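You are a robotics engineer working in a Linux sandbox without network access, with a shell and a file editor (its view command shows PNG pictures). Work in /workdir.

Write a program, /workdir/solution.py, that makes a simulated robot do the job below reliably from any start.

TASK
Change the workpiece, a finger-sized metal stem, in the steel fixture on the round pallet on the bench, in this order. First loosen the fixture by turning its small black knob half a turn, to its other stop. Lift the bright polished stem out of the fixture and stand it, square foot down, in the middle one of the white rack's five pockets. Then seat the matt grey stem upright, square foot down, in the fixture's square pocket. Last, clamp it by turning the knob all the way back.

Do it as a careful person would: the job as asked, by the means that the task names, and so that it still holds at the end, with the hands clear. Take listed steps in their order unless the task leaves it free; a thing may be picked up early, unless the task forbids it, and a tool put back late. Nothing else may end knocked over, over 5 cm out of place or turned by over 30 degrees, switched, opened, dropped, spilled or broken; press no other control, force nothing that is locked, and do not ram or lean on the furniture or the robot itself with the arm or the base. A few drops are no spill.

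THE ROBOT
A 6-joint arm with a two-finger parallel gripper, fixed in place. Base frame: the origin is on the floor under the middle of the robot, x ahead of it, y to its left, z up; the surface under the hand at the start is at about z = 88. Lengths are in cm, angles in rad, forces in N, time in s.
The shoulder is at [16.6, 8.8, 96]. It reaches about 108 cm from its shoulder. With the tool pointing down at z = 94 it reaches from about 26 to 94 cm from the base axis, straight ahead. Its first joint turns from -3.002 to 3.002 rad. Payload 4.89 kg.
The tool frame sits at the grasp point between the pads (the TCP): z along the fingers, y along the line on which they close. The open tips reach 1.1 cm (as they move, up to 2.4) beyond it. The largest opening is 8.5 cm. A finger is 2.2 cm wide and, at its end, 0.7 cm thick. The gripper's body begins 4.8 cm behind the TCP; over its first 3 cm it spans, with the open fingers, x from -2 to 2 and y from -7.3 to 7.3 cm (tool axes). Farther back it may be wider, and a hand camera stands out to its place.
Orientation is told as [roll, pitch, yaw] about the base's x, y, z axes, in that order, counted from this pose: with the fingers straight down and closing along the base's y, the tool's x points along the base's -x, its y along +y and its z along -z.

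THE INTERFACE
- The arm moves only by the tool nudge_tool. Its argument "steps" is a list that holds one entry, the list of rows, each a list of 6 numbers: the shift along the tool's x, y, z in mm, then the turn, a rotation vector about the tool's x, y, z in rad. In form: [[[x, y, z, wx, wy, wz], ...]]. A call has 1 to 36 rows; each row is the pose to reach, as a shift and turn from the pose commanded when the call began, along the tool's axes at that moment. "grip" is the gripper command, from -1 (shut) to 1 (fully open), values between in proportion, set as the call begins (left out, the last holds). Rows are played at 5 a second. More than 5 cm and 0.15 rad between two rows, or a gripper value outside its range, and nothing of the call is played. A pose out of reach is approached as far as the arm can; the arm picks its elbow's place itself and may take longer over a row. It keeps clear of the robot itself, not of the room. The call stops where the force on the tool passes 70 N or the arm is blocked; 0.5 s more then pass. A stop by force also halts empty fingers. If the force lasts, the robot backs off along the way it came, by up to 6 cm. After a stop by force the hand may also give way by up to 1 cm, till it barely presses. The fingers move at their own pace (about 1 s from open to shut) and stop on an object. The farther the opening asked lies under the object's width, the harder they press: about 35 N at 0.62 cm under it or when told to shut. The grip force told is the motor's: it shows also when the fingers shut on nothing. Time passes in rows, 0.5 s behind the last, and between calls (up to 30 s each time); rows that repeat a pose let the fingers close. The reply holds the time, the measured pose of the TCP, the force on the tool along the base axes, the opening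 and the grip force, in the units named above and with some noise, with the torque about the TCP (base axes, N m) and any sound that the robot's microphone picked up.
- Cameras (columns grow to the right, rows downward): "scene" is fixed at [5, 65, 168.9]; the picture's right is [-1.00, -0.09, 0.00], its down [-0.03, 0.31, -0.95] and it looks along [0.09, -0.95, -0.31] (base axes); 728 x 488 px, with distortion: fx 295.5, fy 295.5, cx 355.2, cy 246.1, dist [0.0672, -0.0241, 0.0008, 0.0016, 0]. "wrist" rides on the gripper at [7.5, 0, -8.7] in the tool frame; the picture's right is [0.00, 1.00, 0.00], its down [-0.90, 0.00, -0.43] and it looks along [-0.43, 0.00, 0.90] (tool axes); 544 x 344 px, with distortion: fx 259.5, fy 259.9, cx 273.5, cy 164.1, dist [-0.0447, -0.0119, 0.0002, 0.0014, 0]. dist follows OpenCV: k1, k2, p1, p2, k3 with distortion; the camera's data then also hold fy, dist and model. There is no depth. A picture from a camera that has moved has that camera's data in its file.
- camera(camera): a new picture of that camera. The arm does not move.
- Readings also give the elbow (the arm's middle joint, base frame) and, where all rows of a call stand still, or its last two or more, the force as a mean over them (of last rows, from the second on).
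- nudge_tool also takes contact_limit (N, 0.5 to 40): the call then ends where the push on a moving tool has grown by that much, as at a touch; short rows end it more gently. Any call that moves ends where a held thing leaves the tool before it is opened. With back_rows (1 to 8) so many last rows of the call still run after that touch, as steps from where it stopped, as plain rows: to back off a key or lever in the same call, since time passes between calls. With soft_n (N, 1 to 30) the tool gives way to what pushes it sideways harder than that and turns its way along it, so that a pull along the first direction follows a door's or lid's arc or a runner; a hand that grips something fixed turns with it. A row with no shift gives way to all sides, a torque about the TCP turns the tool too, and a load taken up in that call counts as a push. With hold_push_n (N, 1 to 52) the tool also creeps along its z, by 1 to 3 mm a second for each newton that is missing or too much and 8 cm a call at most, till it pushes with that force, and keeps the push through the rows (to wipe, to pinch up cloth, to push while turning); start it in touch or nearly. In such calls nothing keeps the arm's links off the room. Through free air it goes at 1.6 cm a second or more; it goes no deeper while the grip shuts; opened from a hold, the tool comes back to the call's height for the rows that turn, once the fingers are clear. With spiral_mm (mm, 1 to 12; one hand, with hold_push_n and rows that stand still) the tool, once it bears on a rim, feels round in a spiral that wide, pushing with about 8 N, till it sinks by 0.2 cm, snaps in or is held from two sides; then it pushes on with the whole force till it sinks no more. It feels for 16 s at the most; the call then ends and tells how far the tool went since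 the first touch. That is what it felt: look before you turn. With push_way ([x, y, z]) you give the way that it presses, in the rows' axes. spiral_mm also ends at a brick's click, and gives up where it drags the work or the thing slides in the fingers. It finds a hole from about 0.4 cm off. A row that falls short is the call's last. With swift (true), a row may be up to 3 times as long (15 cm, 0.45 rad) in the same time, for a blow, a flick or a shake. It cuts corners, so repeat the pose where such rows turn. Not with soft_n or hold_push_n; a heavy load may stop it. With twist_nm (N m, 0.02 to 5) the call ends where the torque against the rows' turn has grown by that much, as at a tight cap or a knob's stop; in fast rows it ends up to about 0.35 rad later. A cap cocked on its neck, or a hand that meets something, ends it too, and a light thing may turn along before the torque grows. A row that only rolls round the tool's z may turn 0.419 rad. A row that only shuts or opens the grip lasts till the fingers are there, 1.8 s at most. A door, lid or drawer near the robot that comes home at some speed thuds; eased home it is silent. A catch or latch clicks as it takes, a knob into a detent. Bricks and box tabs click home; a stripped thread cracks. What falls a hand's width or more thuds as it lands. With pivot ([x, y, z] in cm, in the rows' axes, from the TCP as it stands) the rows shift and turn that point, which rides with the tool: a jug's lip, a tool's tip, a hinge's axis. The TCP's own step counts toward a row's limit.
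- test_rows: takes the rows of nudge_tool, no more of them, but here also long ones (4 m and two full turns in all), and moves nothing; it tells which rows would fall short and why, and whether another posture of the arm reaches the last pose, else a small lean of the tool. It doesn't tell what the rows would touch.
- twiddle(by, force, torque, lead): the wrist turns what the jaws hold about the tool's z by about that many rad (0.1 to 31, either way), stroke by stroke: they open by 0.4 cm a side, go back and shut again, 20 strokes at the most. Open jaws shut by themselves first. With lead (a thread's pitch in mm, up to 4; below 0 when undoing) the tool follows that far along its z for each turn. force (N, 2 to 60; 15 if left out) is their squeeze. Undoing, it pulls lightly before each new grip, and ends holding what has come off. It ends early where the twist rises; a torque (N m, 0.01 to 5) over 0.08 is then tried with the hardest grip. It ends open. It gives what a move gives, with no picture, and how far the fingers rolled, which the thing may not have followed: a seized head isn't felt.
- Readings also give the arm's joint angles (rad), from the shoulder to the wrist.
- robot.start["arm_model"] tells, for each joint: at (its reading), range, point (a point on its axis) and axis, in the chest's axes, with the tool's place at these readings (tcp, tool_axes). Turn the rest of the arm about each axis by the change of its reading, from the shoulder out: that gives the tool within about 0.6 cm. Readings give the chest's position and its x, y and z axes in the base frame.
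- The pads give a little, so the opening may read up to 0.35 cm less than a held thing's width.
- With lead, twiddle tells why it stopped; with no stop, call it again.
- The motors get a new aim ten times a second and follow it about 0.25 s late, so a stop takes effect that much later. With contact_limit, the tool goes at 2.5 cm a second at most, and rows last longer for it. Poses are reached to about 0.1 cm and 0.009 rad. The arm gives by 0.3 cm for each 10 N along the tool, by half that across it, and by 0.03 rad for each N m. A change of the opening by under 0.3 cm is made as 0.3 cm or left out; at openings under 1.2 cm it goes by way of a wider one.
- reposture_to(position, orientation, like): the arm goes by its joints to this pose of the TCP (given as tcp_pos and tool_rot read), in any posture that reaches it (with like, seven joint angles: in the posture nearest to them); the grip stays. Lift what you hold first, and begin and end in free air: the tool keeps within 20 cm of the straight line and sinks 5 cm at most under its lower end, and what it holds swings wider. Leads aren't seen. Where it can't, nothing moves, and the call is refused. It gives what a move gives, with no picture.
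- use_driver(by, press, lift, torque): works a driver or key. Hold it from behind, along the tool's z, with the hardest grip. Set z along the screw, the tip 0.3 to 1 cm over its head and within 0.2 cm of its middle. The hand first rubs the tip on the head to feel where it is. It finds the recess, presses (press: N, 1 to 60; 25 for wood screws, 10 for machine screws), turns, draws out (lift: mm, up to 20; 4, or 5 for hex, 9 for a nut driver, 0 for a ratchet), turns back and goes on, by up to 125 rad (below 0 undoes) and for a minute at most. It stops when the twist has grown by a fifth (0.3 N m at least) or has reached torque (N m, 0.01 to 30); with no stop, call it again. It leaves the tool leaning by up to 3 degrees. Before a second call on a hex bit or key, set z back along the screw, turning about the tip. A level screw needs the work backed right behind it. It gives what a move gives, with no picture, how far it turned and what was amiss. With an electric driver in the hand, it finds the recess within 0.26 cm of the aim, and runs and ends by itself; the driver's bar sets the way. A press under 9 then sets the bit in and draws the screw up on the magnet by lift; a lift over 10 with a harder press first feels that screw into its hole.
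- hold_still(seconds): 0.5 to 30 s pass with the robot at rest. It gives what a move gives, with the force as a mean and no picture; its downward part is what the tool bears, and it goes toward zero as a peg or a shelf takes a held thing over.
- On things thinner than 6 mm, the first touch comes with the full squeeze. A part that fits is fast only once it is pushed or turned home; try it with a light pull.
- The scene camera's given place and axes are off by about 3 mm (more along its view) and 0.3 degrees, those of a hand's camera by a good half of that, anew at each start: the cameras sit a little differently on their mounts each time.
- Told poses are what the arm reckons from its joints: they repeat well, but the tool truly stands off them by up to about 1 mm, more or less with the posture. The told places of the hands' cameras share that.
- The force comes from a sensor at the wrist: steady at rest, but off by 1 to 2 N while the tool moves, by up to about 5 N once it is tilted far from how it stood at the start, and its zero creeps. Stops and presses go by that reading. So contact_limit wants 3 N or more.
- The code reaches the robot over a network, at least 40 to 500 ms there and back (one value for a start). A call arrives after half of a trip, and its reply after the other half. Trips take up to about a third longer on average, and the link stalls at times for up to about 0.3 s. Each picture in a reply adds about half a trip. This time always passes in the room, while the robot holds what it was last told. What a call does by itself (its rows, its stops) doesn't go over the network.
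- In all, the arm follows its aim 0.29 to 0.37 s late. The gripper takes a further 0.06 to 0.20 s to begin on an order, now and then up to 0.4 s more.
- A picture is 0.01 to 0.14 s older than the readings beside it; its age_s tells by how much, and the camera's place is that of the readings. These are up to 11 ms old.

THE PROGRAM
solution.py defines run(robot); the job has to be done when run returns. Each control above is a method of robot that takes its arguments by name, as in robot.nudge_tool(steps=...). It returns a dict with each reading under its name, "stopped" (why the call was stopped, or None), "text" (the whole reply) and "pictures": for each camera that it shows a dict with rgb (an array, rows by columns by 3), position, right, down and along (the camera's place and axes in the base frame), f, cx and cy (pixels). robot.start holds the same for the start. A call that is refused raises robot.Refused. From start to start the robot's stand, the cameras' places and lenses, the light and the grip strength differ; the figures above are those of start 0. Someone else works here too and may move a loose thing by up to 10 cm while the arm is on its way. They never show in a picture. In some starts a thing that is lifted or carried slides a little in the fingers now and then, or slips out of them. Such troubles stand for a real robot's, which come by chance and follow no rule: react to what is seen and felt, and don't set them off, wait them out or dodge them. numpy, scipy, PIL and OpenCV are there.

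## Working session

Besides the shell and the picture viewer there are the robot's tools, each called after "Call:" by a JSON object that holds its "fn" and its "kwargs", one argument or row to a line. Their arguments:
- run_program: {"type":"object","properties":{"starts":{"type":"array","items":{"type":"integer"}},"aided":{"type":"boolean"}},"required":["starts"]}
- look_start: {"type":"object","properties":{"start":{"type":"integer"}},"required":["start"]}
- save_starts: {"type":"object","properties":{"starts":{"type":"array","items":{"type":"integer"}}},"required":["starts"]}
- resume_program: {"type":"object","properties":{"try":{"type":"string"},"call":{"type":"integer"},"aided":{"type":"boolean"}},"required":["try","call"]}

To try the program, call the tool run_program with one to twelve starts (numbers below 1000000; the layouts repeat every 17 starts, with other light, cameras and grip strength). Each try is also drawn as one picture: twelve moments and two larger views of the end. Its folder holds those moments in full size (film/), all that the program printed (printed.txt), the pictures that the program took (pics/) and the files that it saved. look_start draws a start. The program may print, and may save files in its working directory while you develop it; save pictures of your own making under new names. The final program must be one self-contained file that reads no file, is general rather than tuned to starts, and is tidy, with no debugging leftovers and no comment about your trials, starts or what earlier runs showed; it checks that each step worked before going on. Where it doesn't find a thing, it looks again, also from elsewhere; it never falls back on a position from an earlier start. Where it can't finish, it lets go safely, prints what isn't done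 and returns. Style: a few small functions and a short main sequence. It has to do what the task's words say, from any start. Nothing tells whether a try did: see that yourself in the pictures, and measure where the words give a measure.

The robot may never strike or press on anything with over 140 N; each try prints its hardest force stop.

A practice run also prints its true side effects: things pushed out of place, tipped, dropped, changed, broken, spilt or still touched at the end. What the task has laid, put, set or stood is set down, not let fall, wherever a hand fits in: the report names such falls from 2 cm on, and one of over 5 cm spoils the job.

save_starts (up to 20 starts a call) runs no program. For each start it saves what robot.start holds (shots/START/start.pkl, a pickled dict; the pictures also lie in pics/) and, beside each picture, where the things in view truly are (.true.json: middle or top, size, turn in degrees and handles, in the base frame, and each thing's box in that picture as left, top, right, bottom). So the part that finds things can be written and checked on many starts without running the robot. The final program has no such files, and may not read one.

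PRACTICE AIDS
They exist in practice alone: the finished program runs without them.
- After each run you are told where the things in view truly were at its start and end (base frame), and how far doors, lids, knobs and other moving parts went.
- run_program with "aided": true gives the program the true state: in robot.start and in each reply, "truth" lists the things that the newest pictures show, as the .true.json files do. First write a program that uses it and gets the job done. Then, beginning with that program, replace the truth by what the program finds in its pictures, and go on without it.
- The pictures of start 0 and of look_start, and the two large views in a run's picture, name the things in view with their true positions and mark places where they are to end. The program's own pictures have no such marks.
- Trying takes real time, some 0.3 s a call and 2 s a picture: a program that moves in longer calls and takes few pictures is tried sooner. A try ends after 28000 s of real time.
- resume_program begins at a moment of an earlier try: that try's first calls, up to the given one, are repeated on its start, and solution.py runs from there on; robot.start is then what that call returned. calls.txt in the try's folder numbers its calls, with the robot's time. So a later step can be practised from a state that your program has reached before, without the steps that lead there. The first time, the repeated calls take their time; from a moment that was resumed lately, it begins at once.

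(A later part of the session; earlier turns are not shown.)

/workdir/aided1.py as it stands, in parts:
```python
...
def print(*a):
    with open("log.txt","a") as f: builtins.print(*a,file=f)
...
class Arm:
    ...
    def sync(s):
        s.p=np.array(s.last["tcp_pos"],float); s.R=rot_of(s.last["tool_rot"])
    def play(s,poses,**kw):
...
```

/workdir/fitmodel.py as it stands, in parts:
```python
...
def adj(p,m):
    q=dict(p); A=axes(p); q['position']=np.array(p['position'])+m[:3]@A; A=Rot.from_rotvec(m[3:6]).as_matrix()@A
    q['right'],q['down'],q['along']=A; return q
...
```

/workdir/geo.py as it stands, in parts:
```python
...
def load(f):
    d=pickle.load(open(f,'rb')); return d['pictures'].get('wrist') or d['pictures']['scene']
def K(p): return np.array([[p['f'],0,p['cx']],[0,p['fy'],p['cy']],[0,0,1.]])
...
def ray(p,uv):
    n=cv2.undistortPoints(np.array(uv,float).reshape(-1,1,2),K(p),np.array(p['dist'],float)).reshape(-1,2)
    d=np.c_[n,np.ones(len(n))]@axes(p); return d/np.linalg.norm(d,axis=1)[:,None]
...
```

View /workdir/tmp/a.png

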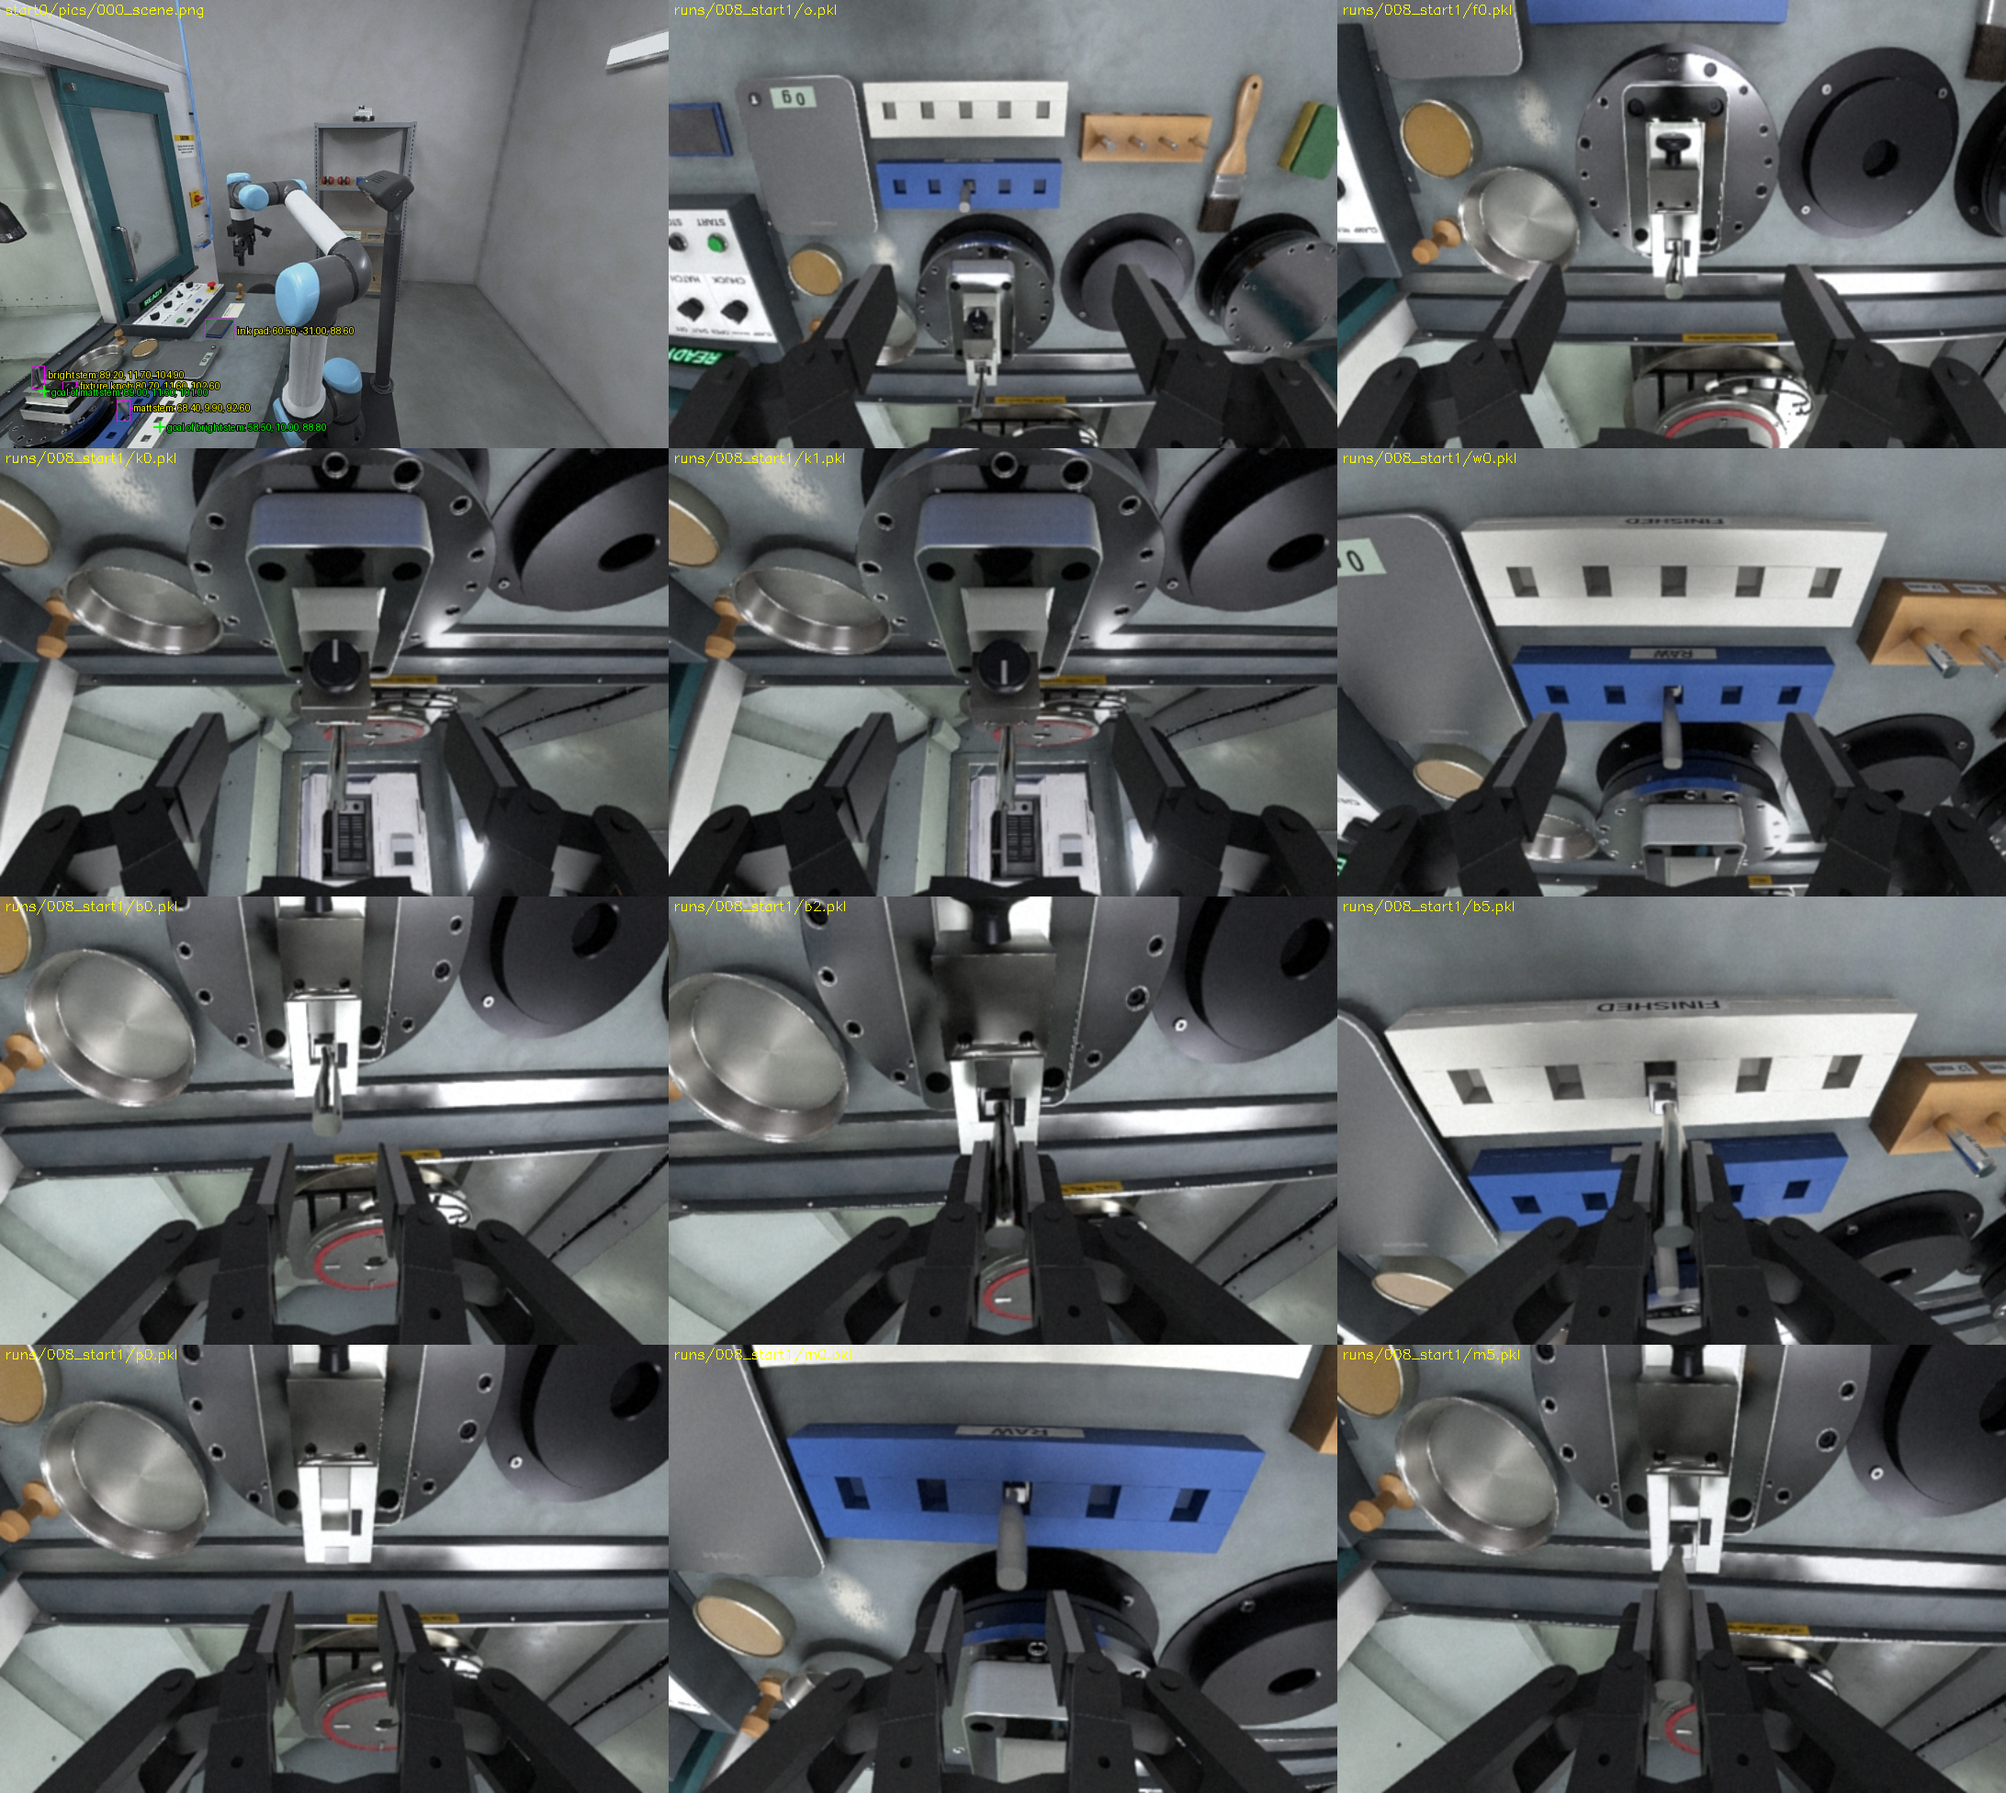

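```bash
cd /workdir; cat > strip.py <<'E'
import sys,pickle,cv2,numpy as np
# strip.py out scale x0 x1 y0 y1 cols files
out=sys.argv[1]; k=float(sys.argv[2]); x0,x1,y0,y1,cols=map(int,sys.argv[3:8]); ims=[]
for f in sys.argv[8:]:
    d=pickle.load(open(f,'rb')); im=list(d['pictures'].values())[0]['rgb'][:,:,::-1]
    c=cv2.resize(im[y0:y1,x0:x1],None,fx=k,fy=k,interpolation=cv2.INTER_CUBIC)
    cv2.putText(c,f.split('start')[-1][:-4],(5,15),0,0.5,(0,255,255),1); ims.append(c)
while len(ims)%cols: ims.append(ims[0]*0)
cv2.imwrite(out,np.vstack([np.hstack(ims[i:i+cols]) for i in range(0,len(ims),cols)]))
E
python strip.py tmp/a.png 4 235 315 120 310 6 $(for s in 0 1 3 6 7 8; do echo runs/008_start$s/b5.pkl; done) $(for s in 0 1 3 6 7 8; do echo runs/008_start$s/m5.pkl; done); grep -h "TR [bm][2-7]" runs/008_start{0,3,6,7,8}/log.txt | sed -e 's/fixture knob[^|]*|//' | cut -c1-220
```

```text
TR b2 76.2 [88.94, 11.74, 107.26] w 1.27 34.7  bright stem:[89.2, 11.7, 104.9] 90.0 0  | matt stem:[68.4, 9.9, 92.6] -90.0 0  | fixture pallet:[85.0, 12.0, 96.6] 90.0 0  | raw rack:[68.5, 10.0, 89.2] -90.0 0  | finished 
TR b3 78.5 [88.93, 11.75, 110.25] w 1.27 34.9  bright stem:[89.2, 11.7, 107.9] 90.0 0  | matt stem:[68.4, 9.9, 92.6] -90.0 0  | fixture pallet:[85.0, 12.0, 96.6] 90.0 0  | raw rack:[68.5, 10.0, 89.2] -90.0 0  | finished 
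TR b4 82.3 [58.44, 10.09, 112.44] w 1.27 35.0  bright stem:[58.7, 10.1, 110.1] 90.0 0  | matt stem:[68.4, 9.9, 92.6] -90.0 0  | finished rack:[58.5, 10.0, 89.2] -90.0 0  | raw rack:[68.5, 10.0, 89.2] -90.0 0  | fixture p
TR b5 84.2 [58.33, 10.08, 97.55] w 1.27 34.7  bright stem:[58.6, 10.0, 95.2] 90.0 0  | matt stem:[68.4, 9.9, 92.6] -90.0 0  | finished rack:[58.5, 10.0, 89.2] -90.0 0  | raw rack:[68.5, 10.0, 89.2] -90.0 0  | fixture pal
TR b6 0.00 88.8 [58.38, 10.1, 94.99] w 1.27 35.1  bright stem:[58.6, 10.1, 92.6] 90.0 0  | matt stem:[68.4, 9.9, 92.6] -90.0 0  | finished rack:[58.5, 10.0, 89.2] -90.0 0  | raw rack:[68.5, 10.0, 89.2] -90.0 0  | fixture
TR b7 92.1 [58.4, 10.1, 100.97] w 3.51 0.2  bright stem:[58.6, 10.1, 92.6] 91.0 0  | matt stem:[68.4, 9.9, 92.6] -90.0 0  | finished rack:[58.5, 10.0, 89.2] -90.0 0  | raw rack:[68.5, 10.0, 89.2] -90.0 0  | fixture palle
TR m2 108.5 [68.61, 9.89, 95.11] w 1.27 34.7  bright stem:[58.6, 10.1, 92.6] 91.0 0  | matt stem:[68.4, 9.9, 92.7] -89.0 0  | raw rack:[68.5, 10.0, 89.2] -90.0 0  | finished rack:[58.5, 10.0, 89.2] -90.0 0  | fixture pal
TR m3 110.8 [68.63, 9.88, 98.11] w 1.27 34.6  bright stem:[58.6, 10.1, 92.6] 91.0 0  | matt stem:[68.4, 9.9, 95.6] -89.0 0  | raw rack:[68.5, 10.0, 89.2] -90.0 0  | finished rack:[58.5, 10.0, 89.2] -90.0 0  | fixture pal
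TR m4 114.8 [88.94, 11.47, 112.5] w 1.27 34.7  bright stem:[58.6, 10.1, 92.6] 91.0 0  | matt stem:[88.7, 11.5, 110.1] -86.0 3  | fixture pallet:[85.0, 12.0, 96.6] 90.0 0  | raw rack:[68.5, 10.0, 89.2] -90.0 0  | finished
TR m5 116.1 [88.9, 11.45, 109.88] w 1.27 34.6  bright stem:[58.6, 10.1, 92.6] 91.0 0  | matt stem:[88.7, 11.5, 107.4] -86.0 3  | fixture pallet:[85.0, 12.0, 96.6] 90.0 0  | raw rack:[68.5, 10.0, 89.2] -90.0 0  | finished
TR m6 -0.24 131.4 [88.92, 11.27, 108.58] w 1.27 34.6  bright stem:[58.6, 10.1, 92.6] 91.0 0  | matt stem:[88.7, 11.3, 106.1] -86.0 3  | fixture pallet:[85.0, 12.0, 96.6] 90.0 0  | raw rack:[68.5, 10.0, 89.2] -90.0 0  | f
TR m7 134.6 [88.84, 11.25, 114.52] w 3.51 0.0  bright stem:[58.6, 10.1, 92.6] 91.0 0  | matt stem:[115.4, 5.5, 67.2] -103.0 90  | fixture pallet:[85.0, 12.0, 96.6] 90.0 0  | raw rack:[68.5, 10.0, 89.2] -90.0 0  | finishe
TR b2 78.4 [88.96, 11.7, 107.34] w 1.28 41.1  bright stem:[89.2, 11.7, 104.9] 90.0 0  | matt stem:[68.4, 9.9, 92.6] -90.0 0  | fixture pallet:[85.0, 12.0, 96.6] 90.0 0  | raw rack:[68.5, 10.0, 89.2] -90.0 0  | finished r
TR b3 80.8 [88.94, 11.73, 110.33] w 1.28 40.5  bright stem:[89.1, 11.7, 107.0] 98.0 4  | matt stem:[68.4, 9.9, 92.6] -90.0 0  | fixture pallet:[85.0, 12.0, 96.6] 90.0 0  | raw rack:[68.5, 10.0, 89.2] -90.0 0  | finished 
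TR b4 84.9 [58.35, 10.11, 112.49] w 1.28 40.7  bright stem:[58.5, 10.1, 109.2] 98.0 4  | matt stem:[68.4, 9.9, 92.6] -90.0 0  | finished rack:[58.5, 10.0, 89.2] -90.0 0  | raw rack:[68.5, 10.0, 89.2] -90.0 0  | fixture p
TR b5 86.9 [58.39, 10.1, 97.56] w 1.28 40.3  bright stem:[58.6, 10.1, 94.2] 98.0 4  | matt stem:[68.4, 9.9, 92.6] -90.0 0  | finished rack:[58.5, 10.0, 89.2] -90.0 0  | raw rack:[68.5, 10.0, 89.2] -90.0 0  | fixture pall
TR b6 -0.24 99.3 [58.42, 10.04, 97.57] w 1.28 40.7  bright stem:[58.6, 10.1, 94.2] 98.0 4  | matt stem:[68.4, 9.9, 92.6] -90.0 0  | finished rack:[58.5, 10.0, 89.2] -90.0 0  | raw rack:[68.5, 10.0, 89.2] -90.0 0  | fixtu
TR b7 102.9 [58.47, 10.0, 103.47] w 3.53 0.1  bright stem:[64.3, 9.1, 91.2] 41.0 91  | matt stem:[68.4, 9.9, 92.6] -90.0 0  | finished rack:[58.5, 10.0, 89.2] -90.0 0  | raw rack:[68.5, 10.0, 89.2] -90.0 0  | fixture pal
TR m2 119.8 [68.59, 9.85, 94.99] w 1.28 40.2  bright stem:[64.3, 9.1, 91.2] 41.0 91  | matt stem:[68.4, 9.9, 92.7] -90.0 0  | raw rack:[68.5, 10.0, 89.2] -90.0 0  | finished rack:[58.5, 10.0, 89.2] -90.0 0  | fixture pal
TR m3 122.2 [68.63, 9.85, 98.04] w 1.28 40.9  bright stem:[64.3, 9.1, 91.2] 41.0 91  | matt stem:[68.4, 9.9, 95.7] -90.0 0  | raw rack:[68.5, 10.0, 89.2] -90.0 0  | finished rack:[58.5, 10.0, 89.2] -90.0 0  | fixture pal
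TR m4 126.4 [88.92, 11.51, 112.39] w 1.28 40.3  bright stem:[64.3, 9.1, 91.2] 41.0 91  | matt stem:[88.7, 11.6, 110.1] -88.0 2  | fixture pallet:[85.0, 12.0, 96.6] 90.0 0  | raw rack:[68.5, 10.0, 89.2] -90.0 0  | finishe
TR m5 127.8 [88.94, 11.5, 109.71] w 1.28 40.6  bright stem:[64.3, 9.1, 91.2] 41.0 91  | matt stem:[88.7, 11.6, 107.4] -88.0 2  | fixture pallet:[85.0, 12.0, 96.6] 90.0 0  | raw rack:[68.5, 10.0, 89.2] -90.0 0  | finished
TR m6 -0.24 144.5 [88.93, 11.17, 108.46] w 1.28 40.8  bright stem:[64.3, 9.1, 91.2] 41.0 91  | matt stem:[88.7, 11.2, 106.1] -88.0 2  | fixture pallet:[85.0, 12.0, 96.6] 90.0 0  | raw rack:[68.5, 10.0, 89.2] -90.0 0  | f
TR m7 148.1 [88.91, 11.18, 114.4] w 3.53 0.1  bright stem:[64.3, 9.1, 91.2] 41.0 91  | matt stem:[88.7, 11.3, 106.1] -88.0 2  | fixture pallet:[85.0, 12.0, 96.6] 90.0 0  | raw rack:[68.5, 10.0, 89.2] -90.0 0  | finished 
TR b2 92.3 [88.99, 11.68, 107.36] w 1.27 32.0  bright stem:[89.2, 11.6, 104.9] 90.0 0  | matt stem:[68.4, 9.9, 92.6] -90.0 0  | fixture pallet:[85.0, 12.0, 96.6] 90.0 0  | raw rack:[68.5, 10.0, 89.2] -90.0 0  | finished 
TR b3 95.4 [88.98, 11.68, 110.33] w 1.27 31.8  bright stem:[89.0, 11.7, 106.4] 97.0 6  | matt stem:[68.4, 9.9, 92.6] -90.0 0  | fixture pallet:[85.0, 12.0, 96.6] 90.0 0  | raw rack:[68.5, 10.0, 89.2] -90.0 0  | finished 
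TR b4 100.5 [58.41, 10.09, 112.47] w 1.27 32.1  bright stem:[58.5, 10.1, 108.6] 97.0 6  | matt stem:[68.4, 9.9, 92.6] -90.0 0  | finished rack:[58.5, 10.0, 89.2] -90.0 0  | raw rack:[68.5, 10.0, 89.2] -90.0 0  | fixture 
TR b5 103.2 [58.5, 10.12, 98.01] w 1.27 31.5  bright stem:[58.5, 10.1, 94.1] 97.0 7  | matt stem:[68.4, 9.9, 92.6] -90.0 0  | finished rack:[58.5, 10.0, 89.2] -90.0 0  | raw rack:[68.5, 10.0, 89.2] -90.0 0  | fixture pal
TR b6 0.00 109.3 [58.35, 10.08, 95.3] w 1.24 31.8  bright stem:[58.6, 9.9, 94.2] 93.0 14  | matt stem:[68.4, 9.9, 92.6] -90.0 0  | finished rack:[58.5, 10.0, 89.2] -90.0 0  | raw rack:[68.5, 10.0, 89.2] -90.0 0  | fixtur
TR b7 113.8 [58.28, 10.16, 101.34] w 3.51 0.1  bright stem:[61.6, 10.9, 91.1] -79.0 84  | matt stem:[68.4, 9.9, 92.6] -90.0 0  | finished rack:[58.5, 10.0, 89.2] -90.0 0  | raw rack:[68.5, 10.0, 89.2] -90.0 0  | fixture 
TR m2 134.8 [68.49, 9.94, 95.07] w 1.27 31.6  bright stem:[61.6, 10.9, 91.1] -79.0 84  | matt stem:[68.4, 9.9, 92.7] -90.0 0  | raw rack:[68.5, 10.0, 89.2] -90.0 0  | finished rack:[58.5, 10.0, 89.2] -90.0 0  | fixture p
TR m3 138.0 [68.48, 9.94, 98.08] w 1.27 31.8  bright stem:[61.6, 10.9, 91.1] -79.0 84  | matt stem:[68.4, 9.9, 95.6] -90.0 0  | raw rack:[68.5, 10.0, 89.2] -90.0 0  | finished rack:[58.5, 10.0, 89.2] -90.0 0  | fixture p
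TR m4 143.2 [88.92, 11.62, 112.4] w 1.27 32.0  bright stem:[61.6, 10.9, 91.1] -79.0 84  | matt stem:[88.8, 11.6, 109.9] -90.0 0  | fixture pallet:[85.0, 12.0, 96.6] 90.0 0  | raw rack:[68.5, 10.0, 89.2] -90.0 0  | finish
TR m5 145.3 [88.9, 11.63, 109.67] w 1.27 31.6  bright stem:[61.6, 10.9, 91.1] -79.0 84  | matt stem:[88.8, 11.6, 107.2] -90.0 0  | fixture pallet:[85.0, 12.0, 96.6] 90.0 0  | raw rack:[68.5, 10.0, 89.2] -90.0 0  | finish
TR m6 0.00 150.9 [88.88, 11.58, 107.36] w 1.27 32.1  bright stem:[61.6, 10.9, 91.1] -79.0 84  | matt stem:[88.8, 11.5, 104.9] -89.0 0  | fixture pallet:[85.0, 12.0, 96.6] 90.0 0  | raw rack:[68.5, 10.0, 89.2] -90.0 0  | 
TR m7 155.3 [88.86, 11.59, 113.37] w 3.51 0.1  bright stem:[61.6, 10.9, 91.1] -79.0 84  | matt stem:[88.8, 11.5, 104.9] -89.0 0  | fixture pallet:[85.0, 12.0, 96.6] 90.0 0  | raw rack:[68.5, 10.0, 89.2] -90.0 0  | finish
TR b2 75.7 [88.95, 1.74, 107.27] w 1.29 37.6  bright stem:[89.2, 1.7, 104.9] 90.0 0  | matt stem:[68.4, -0.1, 92.6] -90.0 0  | fixture pallet:[85.0, 2.0, 96.6] 90.0 0  | raw rack:[68.5, 0.0, 89.2] -90.0 0  | finished rac
TR b3 77.9 [88.94, 1.73, 110.23] w 1.29 38.3  bright stem:[89.2, 1.7, 107.8] 90.0 0  | matt stem:[68.4, -0.1, 92.6] -90.0 0  | fixture pallet:[85.0, 2.0, 96.6] 90.0 0  | raw rack:[68.5, 0.0, 89.2] -90.0 0  | finished rac
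TR b4 81.6 [58.4, 0.16, 112.47] w 1.29 37.7  bright stem:[58.5, 0.1, 109.0] 98.0 5  | matt stem:[68.4, -0.1, 92.6] -90.0 0  | finished rack:[58.5, 0.0, 89.2] -90.0 0  | raw rack:[68.5, 0.0, 89.2] -90.0 0  | fixture palle
TR b5 83.4 [58.38, 0.12, 97.65] w 1.29 38.2  bright stem:[58.5, 0.1, 94.2] 98.0 5  | matt stem:[68.4, -0.1, 92.6] -90.0 0  | finished rack:[58.5, 0.0, 89.2] -90.0 0  | raw rack:[68.5, 0.0, 89.2] -90.0 0  | fixture pallet
TR b6 -0.24 95.0 [58.42, 0.07, 97.57] w 1.29 37.8  bright stem:[58.5, 0.1, 94.1] 96.0 7  | matt stem:[68.4, -0.1, 92.6] -90.0 0  | finished rack:[58.5, 0.0, 89.2] -90.0 0  | raw rack:[68.5, 0.0, 89.2] -90.0 0  | fixture 
TR b7 98.2 [58.41, 0.06, 103.52] w 3.57 0.2  bright stem:[62.8, 0.3, 91.0] 21.0 90  | matt stem:[68.4, -0.1, 92.6] -90.0 0  | finished rack:[58.5, 0.0, 89.2] -90.0 0  | raw rack:[68.5, 0.0, 89.2] -90.0 0  | fixture palle
TR m2 113.9 [68.53, -0.17, 94.95] w 1.29 37.6  bright stem:[62.8, 0.3, 91.0] 22.0 90  | matt stem:[68.4, -0.2, 92.7] -89.0 0  | raw rack:[68.5, 0.0, 89.2] -90.0 0  | finished rack:[58.5, 0.0, 89.2] -90.0 0  | fixture pal
TR m3 116.1 [68.54, -0.18, 97.99] w 1.29 38.0  bright stem:[62.8, 0.3, 91.0] 22.0 90  | matt stem:[68.4, -0.2, 95.7] -89.0 0  | raw rack:[68.5, 0.0, 89.2] -90.0 0  | finished rack:[58.5, 0.0, 89.2] -90.0 0  | fixture pal
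TR m4 120.0 [88.95, 1.49, 112.15] w 1.29 38.0  bright stem:[62.8, 0.3, 91.0] 22.0 90  | matt stem:[88.7, 1.5, 109.9] -87.0 3  | fixture pallet:[85.0, 2.0, 96.6] 90.0 0  | raw rack:[68.5, 0.0, 89.2] -90.0 0  | finished ra
TR m5 121.2 [88.94, 1.47, 109.57] w 1.29 37.3  bright stem:[62.8, 0.3, 91.0] 22.0 90  | matt stem:[88.7, 1.5, 107.3] -87.0 3  | fixture pallet:[85.0, 2.0, 96.6] 90.0 0  | raw rack:[68.5, 0.0, 89.2] -90.0 0  | finished ra
TR m6 -0.24 137.3 [88.87, 1.26, 108.4] w 1.29 38.0  bright stem:[62.8, 0.3, 91.0] 22.0 90  | matt stem:[88.6, 1.3, 106.2] -87.0 3  | fixture pallet:[85.0, 2.0, 96.6] 90.0 0  | raw rack:[68.5, 0.0, 89.2] -90.0 0  | finish
TR m7 140.4 [88.8, 1.23, 114.42] w 3.53 0.1  bright stem:[62.8, 0.3, 91.0] 22.0 90  | matt stem:[88.6, 1.3, 106.1] -88.0 2  | fixture pallet:[85.0, 2.0, 96.6] 90.0 0  | raw rack:[68.5, 0.0, 89.2] -90.0 0  | finished rack
TR b2 79.1 [88.97, 6.75, 107.26] w 1.28 37.4  bright stem:[89.2, 6.8, 104.9] 91.0 0  | matt stem:[68.4, 4.9, 92.6] -90.0 0  | fixture pallet:[85.0, 7.0, 96.6] 90.0 0  | raw rack:[68.5, 5.0, 89.2] -90.0 0  | finished rack
TR b3 81.6 [88.95, 6.75, 110.28] w 1.28 37.8  bright stem:[89.2, 6.8, 107.9] 91.0 0  | matt stem:[68.4, 4.9, 92.6] -90.0 0  | fixture pallet:[85.0, 7.0, 96.6] 90.0 0  | raw rack:[68.5, 5.0, 89.2] -90.0 0  | finished rack
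TR b4 85.7 [58.39, 5.14, 112.46] w 1.28 38.1  bright stem:[58.7, 5.2, 110.2] 93.0 6  | matt stem:[68.4, 4.9, 92.6] -90.0 0  | finished rack:[58.5, 5.0, 89.2] -90.0 0  | raw rack:[68.5, 5.0, 89.2] -90.0 0  | fixture palle
TR b5 87.8 [58.42, 5.11, 97.55] w 1.28 37.4  bright stem:[58.7, 5.1, 95.3] 93.0 6  | matt stem:[68.4, 4.9, 92.6] -90.0 0  | finished rack:[58.5, 5.0, 89.2] -90.0 0  | raw rack:[68.5, 5.0, 89.2] -90.0 0  | fixture pallet:
TR b6 -0.24 102.7 [58.39, 4.91, 96.6] w 1.28 37.8  bright stem:[58.7, 4.9, 94.3] 93.0 6  | matt stem:[68.4, 4.9, 92.6] -90.0 0  | finished rack:[58.5, 5.0, 89.2] -90.0 0  | raw rack:[68.5, 5.0, 89.2] -90.0 0  | fixture p
TR b7 106.1 [58.38, 4.89, 102.58] w 3.52 0.1  bright stem:[53.1, 1.4, 90.0] -21.0 111  | matt stem:[68.4, 4.9, 92.6] -90.0 0  | finished rack:[58.5, 5.0, 89.2] -90.0 0  | raw rack:[68.5, 5.0, 89.2] -90.0 0  | fixture pal
TR m2 123.4 [68.61, 4.86, 95.11] w 1.28 37.5  bright stem:[53.1, 1.4, 90.0] -21.0 111  | matt stem:[68.4, 5.0, 92.6] -90.0 0  | raw rack:[68.5, 5.0, 89.2] -90.0 0  | finished rack:[58.5, 5.0, 89.2] -90.0 0  | fixture pal
TR m3 125.8 [68.59, 4.89, 98.05] w 1.28 37.8  bright stem:[53.1, 1.4, 90.0] -21.0 111  | matt stem:[68.4, 5.0, 95.6] -90.0 0  | raw rack:[68.5, 5.0, 89.2] -90.0 0  | finished rack:[58.5, 5.0, 89.2] -90.0 0  | fixture pal
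TR m4 130.1 [88.88, 6.45, 112.46] w 1.28 37.7  bright stem:[53.1, 1.4, 90.0] -21.0 111  | matt stem:[88.6, 6.6, 110.0] -90.0 0  | fixture pallet:[85.0, 7.0, 96.6] 90.0 0  | raw rack:[68.5, 5.0, 89.2] -90.0 0  | finished 
TR m5 131.5 [88.84, 6.48, 109.76] w 1.28 37.8  bright stem:[53.1, 1.4, 90.0] -21.0 111  | matt stem:[88.6, 6.6, 107.3] -90.0 0  | fixture pallet:[85.0, 7.0, 96.6] 90.0 0  | raw rack:[68.5, 5.0, 89.2] -90.0 0  | finished 
TR m6 -0.24 147.6 [88.84, 6.22, 108.58] w 1.28 37.4  bright stem:[53.1, 1.4, 90.0] -21.0 111  | matt stem:[88.6, 6.3, 106.1] -90.0 0  | fixture pallet:[85.0, 7.0, 96.6] 90.0 0  | raw rack:[68.5, 5.0, 89.2] -90.0 0  | fin
TR m7 151.0 [88.87, 6.21, 114.54] w 3.52 0.0  bright stem:[53.1, 1.4, 90.0] -21.0 111  | matt stem:[97.0, 9.5, 89.0] -7.0 93  | fixture pallet:[85.0, 7.0, 96.6] 90.0 0  | raw rack:[68.5, 5.0, 89.2] -90.0 0  | finished ra
```

View /workdir/tmp/a.png

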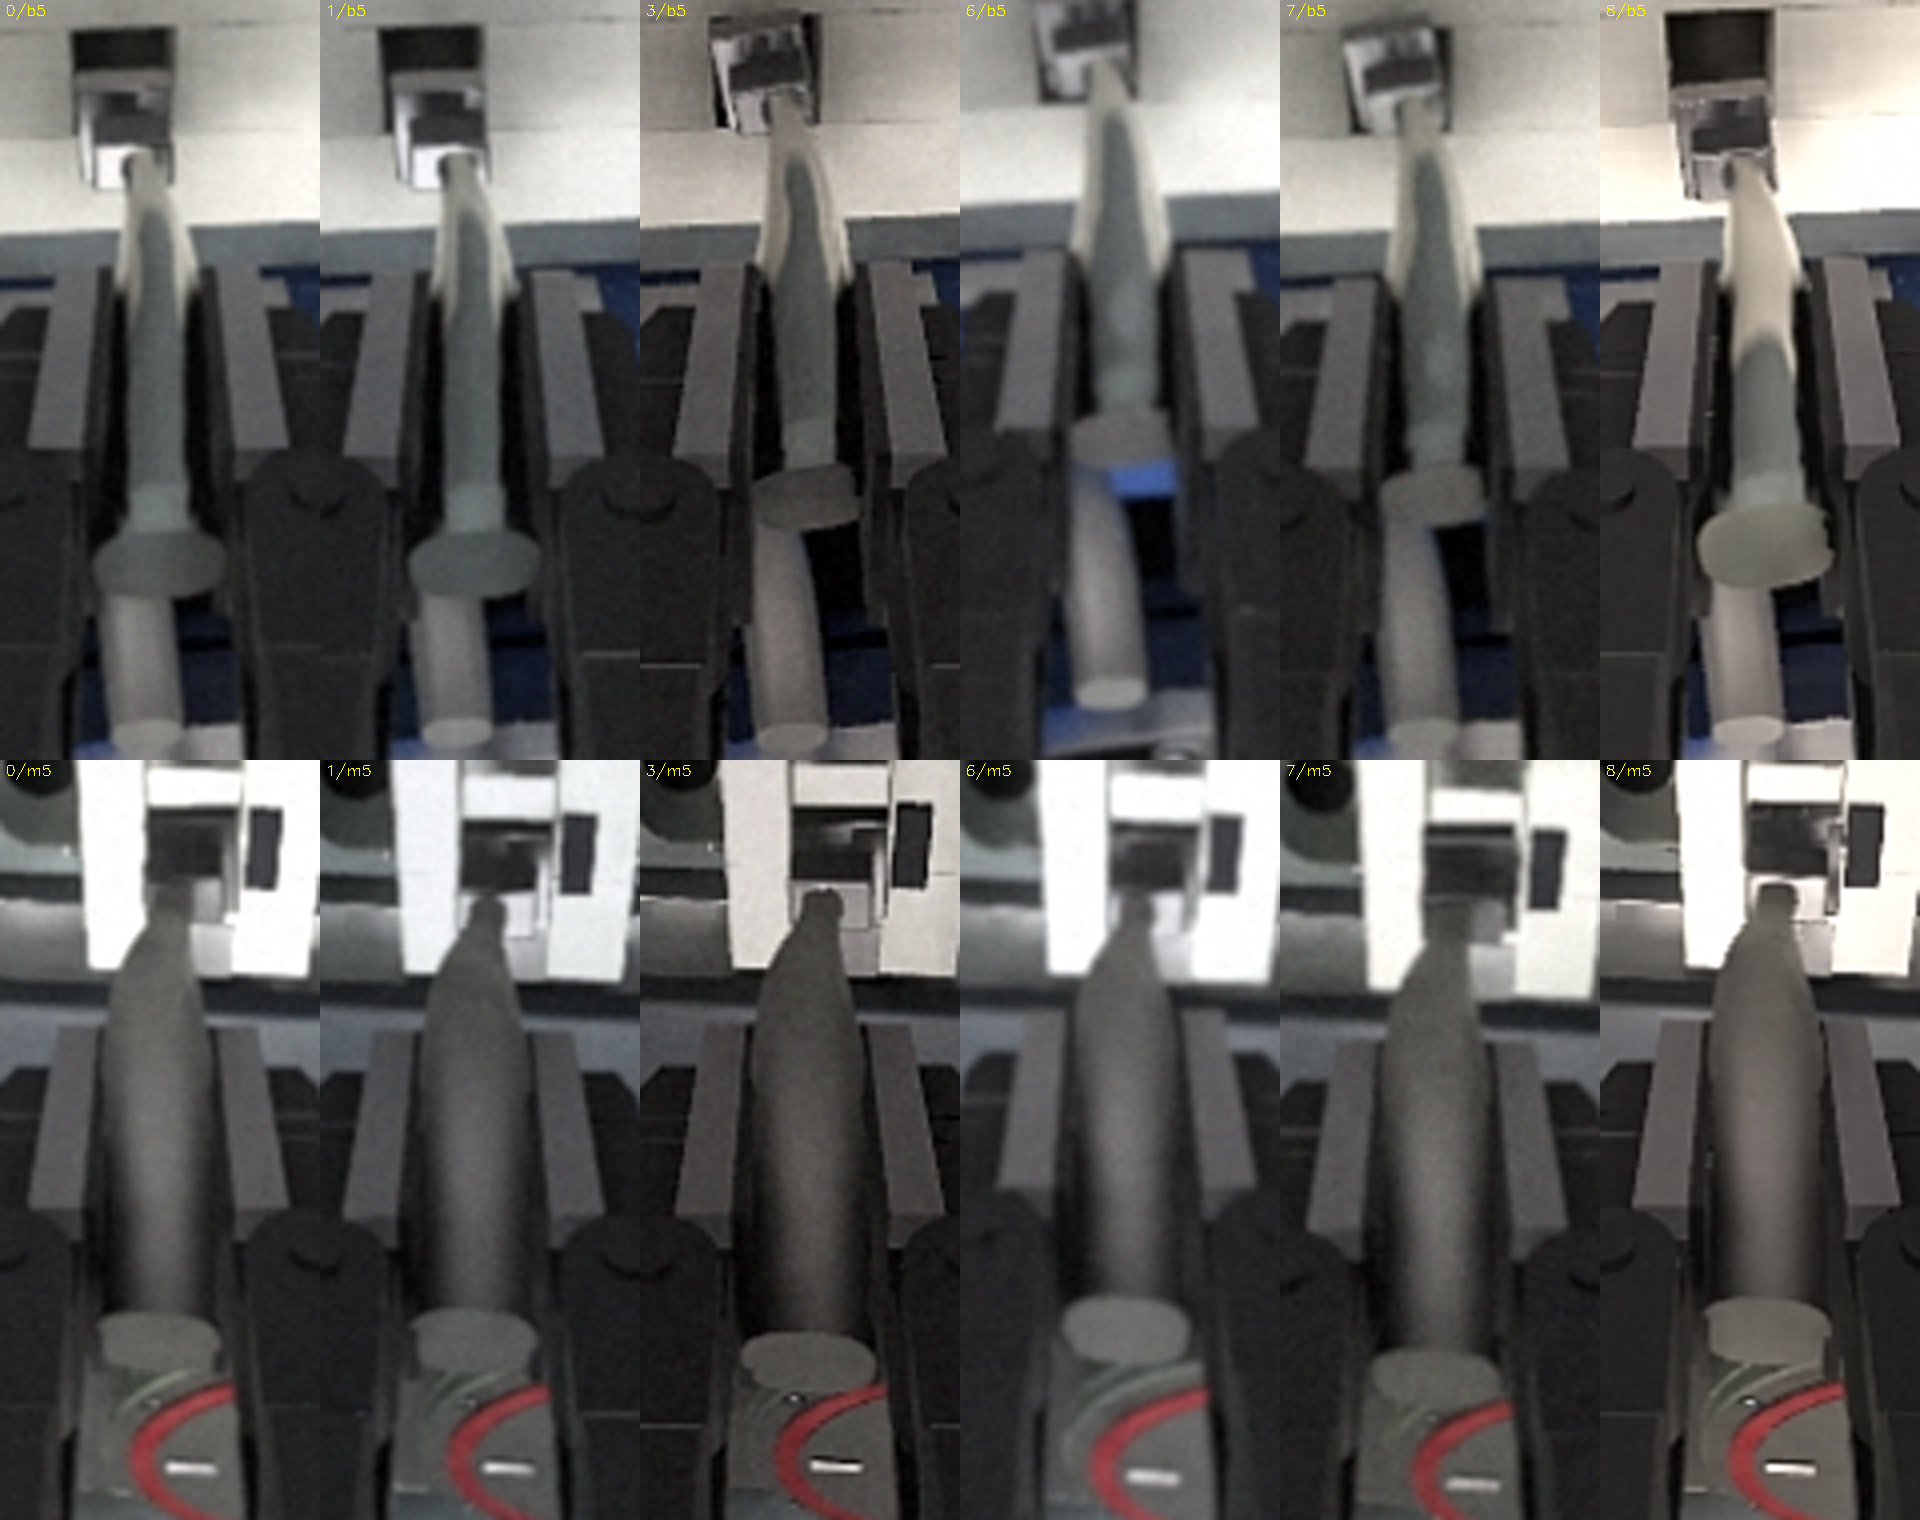

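```bash
cd /workdir; cat > vis.py <<'E'
import cv2
import numpy as np
from scipy.optimize import differential_evolution
from scipy.spatial.transform import Rotation

X, Y, Z = np.eye(3)
DOWN = np.diag([-1.0, 1.0, -1.0, 1.0])


def pose(shift=(0, 0, 0), turn=(0, 0, 0)):
    """4 x 4 pose(s) from a shift and a rotation vector."""
    shift, turn = np.broadcast_arrays(np.asarray(shift, float), np.asarray(turn, float))
    result = np.zeros(shift.shape[:-1] + (4, 4))
    result[..., :3, :3] = Rotation.from_rotvec(turn.copy()).as_matrix()
    result[..., :3, 3] = shift
    result[..., 3, 3] = 1
    return result


def placed(frame, points):
    """Points given in a frame (or in many frames), in the frame's parent."""
    return np.asarray(points) @ frame[..., :3, :3].swapaxes(-1, -2) + frame[..., None, :3, 3]


def outline(*lines, step=0.25):
    """Cuts polylines into short pieces: an array of pieces by 2 ends by 3."""
    pieces = []
    for line in lines:
        for a, b in zip(line[:-1], line[1:]):
            ends = np.linspace(a, b, 1 + max(1, round(np.linalg.norm(np.subtract(a, b)) / step)))
            pieces += zip(ends[:-1], ends[1:])
    return np.array(pieces)


def edge_map(rgb):
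    """Local edge strength (0 to 1) as a vector at twice the edge normal's angle."""
    gx, gy = (cv2.Sobel(rgb, cv2.CV_32F, *order) for order in ((1, 0), (0, 1)))
    vector = np.dstack([(gx * gx - gy * gy).sum(2), (2 * gx * gy).sum(2)])
    power = np.linalg.norm(vector, axis=2)
    peak = cv2.GaussianBlur(cv2.dilate(power, np.ones((7, 7))), (0, 0), 1.5)
    return vector / (peak + 6 * np.median(power) + 1)[..., None]


class View:
    def __init__(self, picture, mount=np.eye(4)):
        self.rgb = cv2.GaussianBlur(picture["rgb"].astype(np.float32), (0, 0), 0.6)
        self.edges = edge_map(cv2.resize(self.rgb, None, fx=2, fy=2, interpolation=cv2.INTER_CUBIC))
        self.lens = [picture[key] for key in ("f", "fy", "cx", "cy", "dist")]
        told = np.eye(4)
        told[:3] = np.transpose([picture[key] for key in ("right", "down", "along", "position")])
        self.camera = told @ mount

    def pixels(self, frame, points):
        fx, fy, cx, cy, (k1, k2, p1, p2, _) = self.lens
        local = placed(np.linalg.inv(self.camera) @ frame, points).astype(np.float32)
        x, y = (np.clip(local[..., i] / np.maximum(local[..., 2], 1), -1.5, 1.5) for i in (0, 1))
        r2 = x * x + y * y
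        scale = 1 + r2 * (k1 + r2 * k2) + 2 * (p1 * y + p2 * x)
        return fx * (x * scale + p2 * r2) + cx, fy * (y * scale + p1 * r2) + cy

    def support(self, frames, model, edges=None):
        """How well each piece of the model lies on an edge, for each of the frames."""
        (u0, v0), (u1, v1) = (self.pixels(frames, model[:, end]) for end in (0, 1))
        found = cv2.remap(self.edges if edges is None else edges, u0 + u1 + 0.5, v0 + v1 + 0.5, cv2.INTER_LINEAR)
        du, dv = u1 - u0, v1 - v0
        along = (found[..., 0] * (dv * dv - du * du) - found[..., 1] * 2 * du * dv) / (du * du + dv * dv + 1e-6)
        return np.maximum(along, 0)


def fit(view, model, guess, spread, prior=0.0, size=20):
    """The pose near the guess at which the model lies best on the picture's edges, and that fit (0 to 1)."""
    spread = np.asarray(spread, float)
    free = np.eye(6)[spread > 0] * spread

    def frames(steps):
        change = steps.T @ free
        return guess @ pose(change[..., :3], change[..., 3:])

    def cost(steps):
        return prior * (steps ** 2).sum(0) - view.support(frames(steps), model).mean(1)

    best = differential_evolution(cost, [(-1, 1)] * len(free), strategy="randtobest1bin", popsize=size, maxiter=150, tol=0.002, recombination=0.9,
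                                  seed=0, polish=False, vectorized=True, updating="deferred")
    return frames(best.x), -best.fun
E
cat > dev.py <<'E'
from vis import *
import pickle,glob
def rd(f): return pickle.load(open(f,'rb'))
def toolof(d):
    T=np.eye(4); T[:3,:3]=Rotation.from_euler('xyz',d['tool_rot']).as_matrix(); T=T@DOWN; T[:3,3]=d['tcp_pos']; return T
def truth(d): return {t['name']:t for t in d['truth']}
def vec(T): return np.r_[T[:3,3],Rotation.from_matrix(T[:3,:3]).as_rotvec()]
def draw(v,items,box=None,k=4,label='',S=None):
    if box is None:
        uv=np.concatenate([np.stack(v.pixels(T,m.reshape(-1,3)),1) for T,m in items]); box=(*np.maximum(uv.min(0)-12,0).astype(int),*np.minimum(uv.max(0)+12,[544,344]).astype(int))
    x0,y0,x1,y1=box
    if S: k=min(S[0]/(x1-x0),S[1]/(y1-y0))
    im=cv2.resize(v.rgb[y0:y1,x0:x1,::-1].clip(0,255).astype('uint8'),None,fx=k,fy=k,interpolation=cv2.INTER_CUBIC)
    for T,m in items:
        u,w=v.pixels(T,m.mean(1)); s=v.support(T[None],m)[0]
        for a,b,c in zip(u,w,s): cv2.circle(im,(int(((a-x0+.5)*k-.5)*8),int(((b-y0+.5)*k-.5)*8)),10,(0,255,0) if c>0.4 else (0,0,255),-1,cv2.LINE_AA,3)
    if S: im=cv2.copyMakeBorder(im,0,max(0,S[1]-im.shape[0]),0,max(0,S[0]-im.shape[1]),0)[:S[1],:S[0]]
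    cv2.putText(im,label,(4,14),0,0.5,(0,255,255),1); return im
def sheet(ims,cols,out='tmp/a.png'):
    ims=list(ims)
    while len(ims)%cols: ims.append(ims[0]*0)
    cv2.imwrite(out,np.vstack([np.hstack(ims[i:i+cols]) for i in range(0,len(ims),cols)]))
np.set_printoptions(precision=3,suppress=True,linewidth=170)
E
cat > t1.py <<'E'
from dev import *
from geo import ray
import fitmodel
m=np.load('tmp/mount5.npy'); print(m)
d=rd('runs/008_start5/o.pkl'); p=fitmodel.adj(d['pictures']['wrist'],m); T=toolof(d); print(d['gripper_width'])
c=placed(np.linalg.inv(T),[p['position']])[0]; print(c)
for uv in [(167,198),(178,198),(145,252),(131,252),(369,197),(380,197),(414,252),(399,252)]:
    r=ray(p,uv)[0]@T[:3,:3]; print(uv,c+r*(1.1-c[0])/r[0])
ims=[]
for s in (0,3,5,6):
    v=View(rd(f'runs/008_start{s}/o.pkl')['pictures']['wrist']); ims.append(draw(v,[],(100,180,200,300),5)); ims.append(draw(v,[],(345,180,445,300),5))
sheet(ims,4)
E
python t1.py
```

```text
[-0.004  0.078 -0.041  0.002 -0.003 -0.001]
8.53
[ 7.427 -0.099 -8.721]
(167, 198) [ 1.1   -4.829  1.026]
(178, 198) [ 1.1   -4.33   1.029]
(145, 252) [ 1.1  -4.38 -2.28]
(131, 252) [ 1.1   -4.86  -2.292]
(369, 197) [1.1   4.233 1.087]
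(380, 197) [1.1   4.733 1.081]
(414, 252) [ 1.1    4.633 -2.312]
(399, 252) [ 1.1    4.122 -2.297]
```

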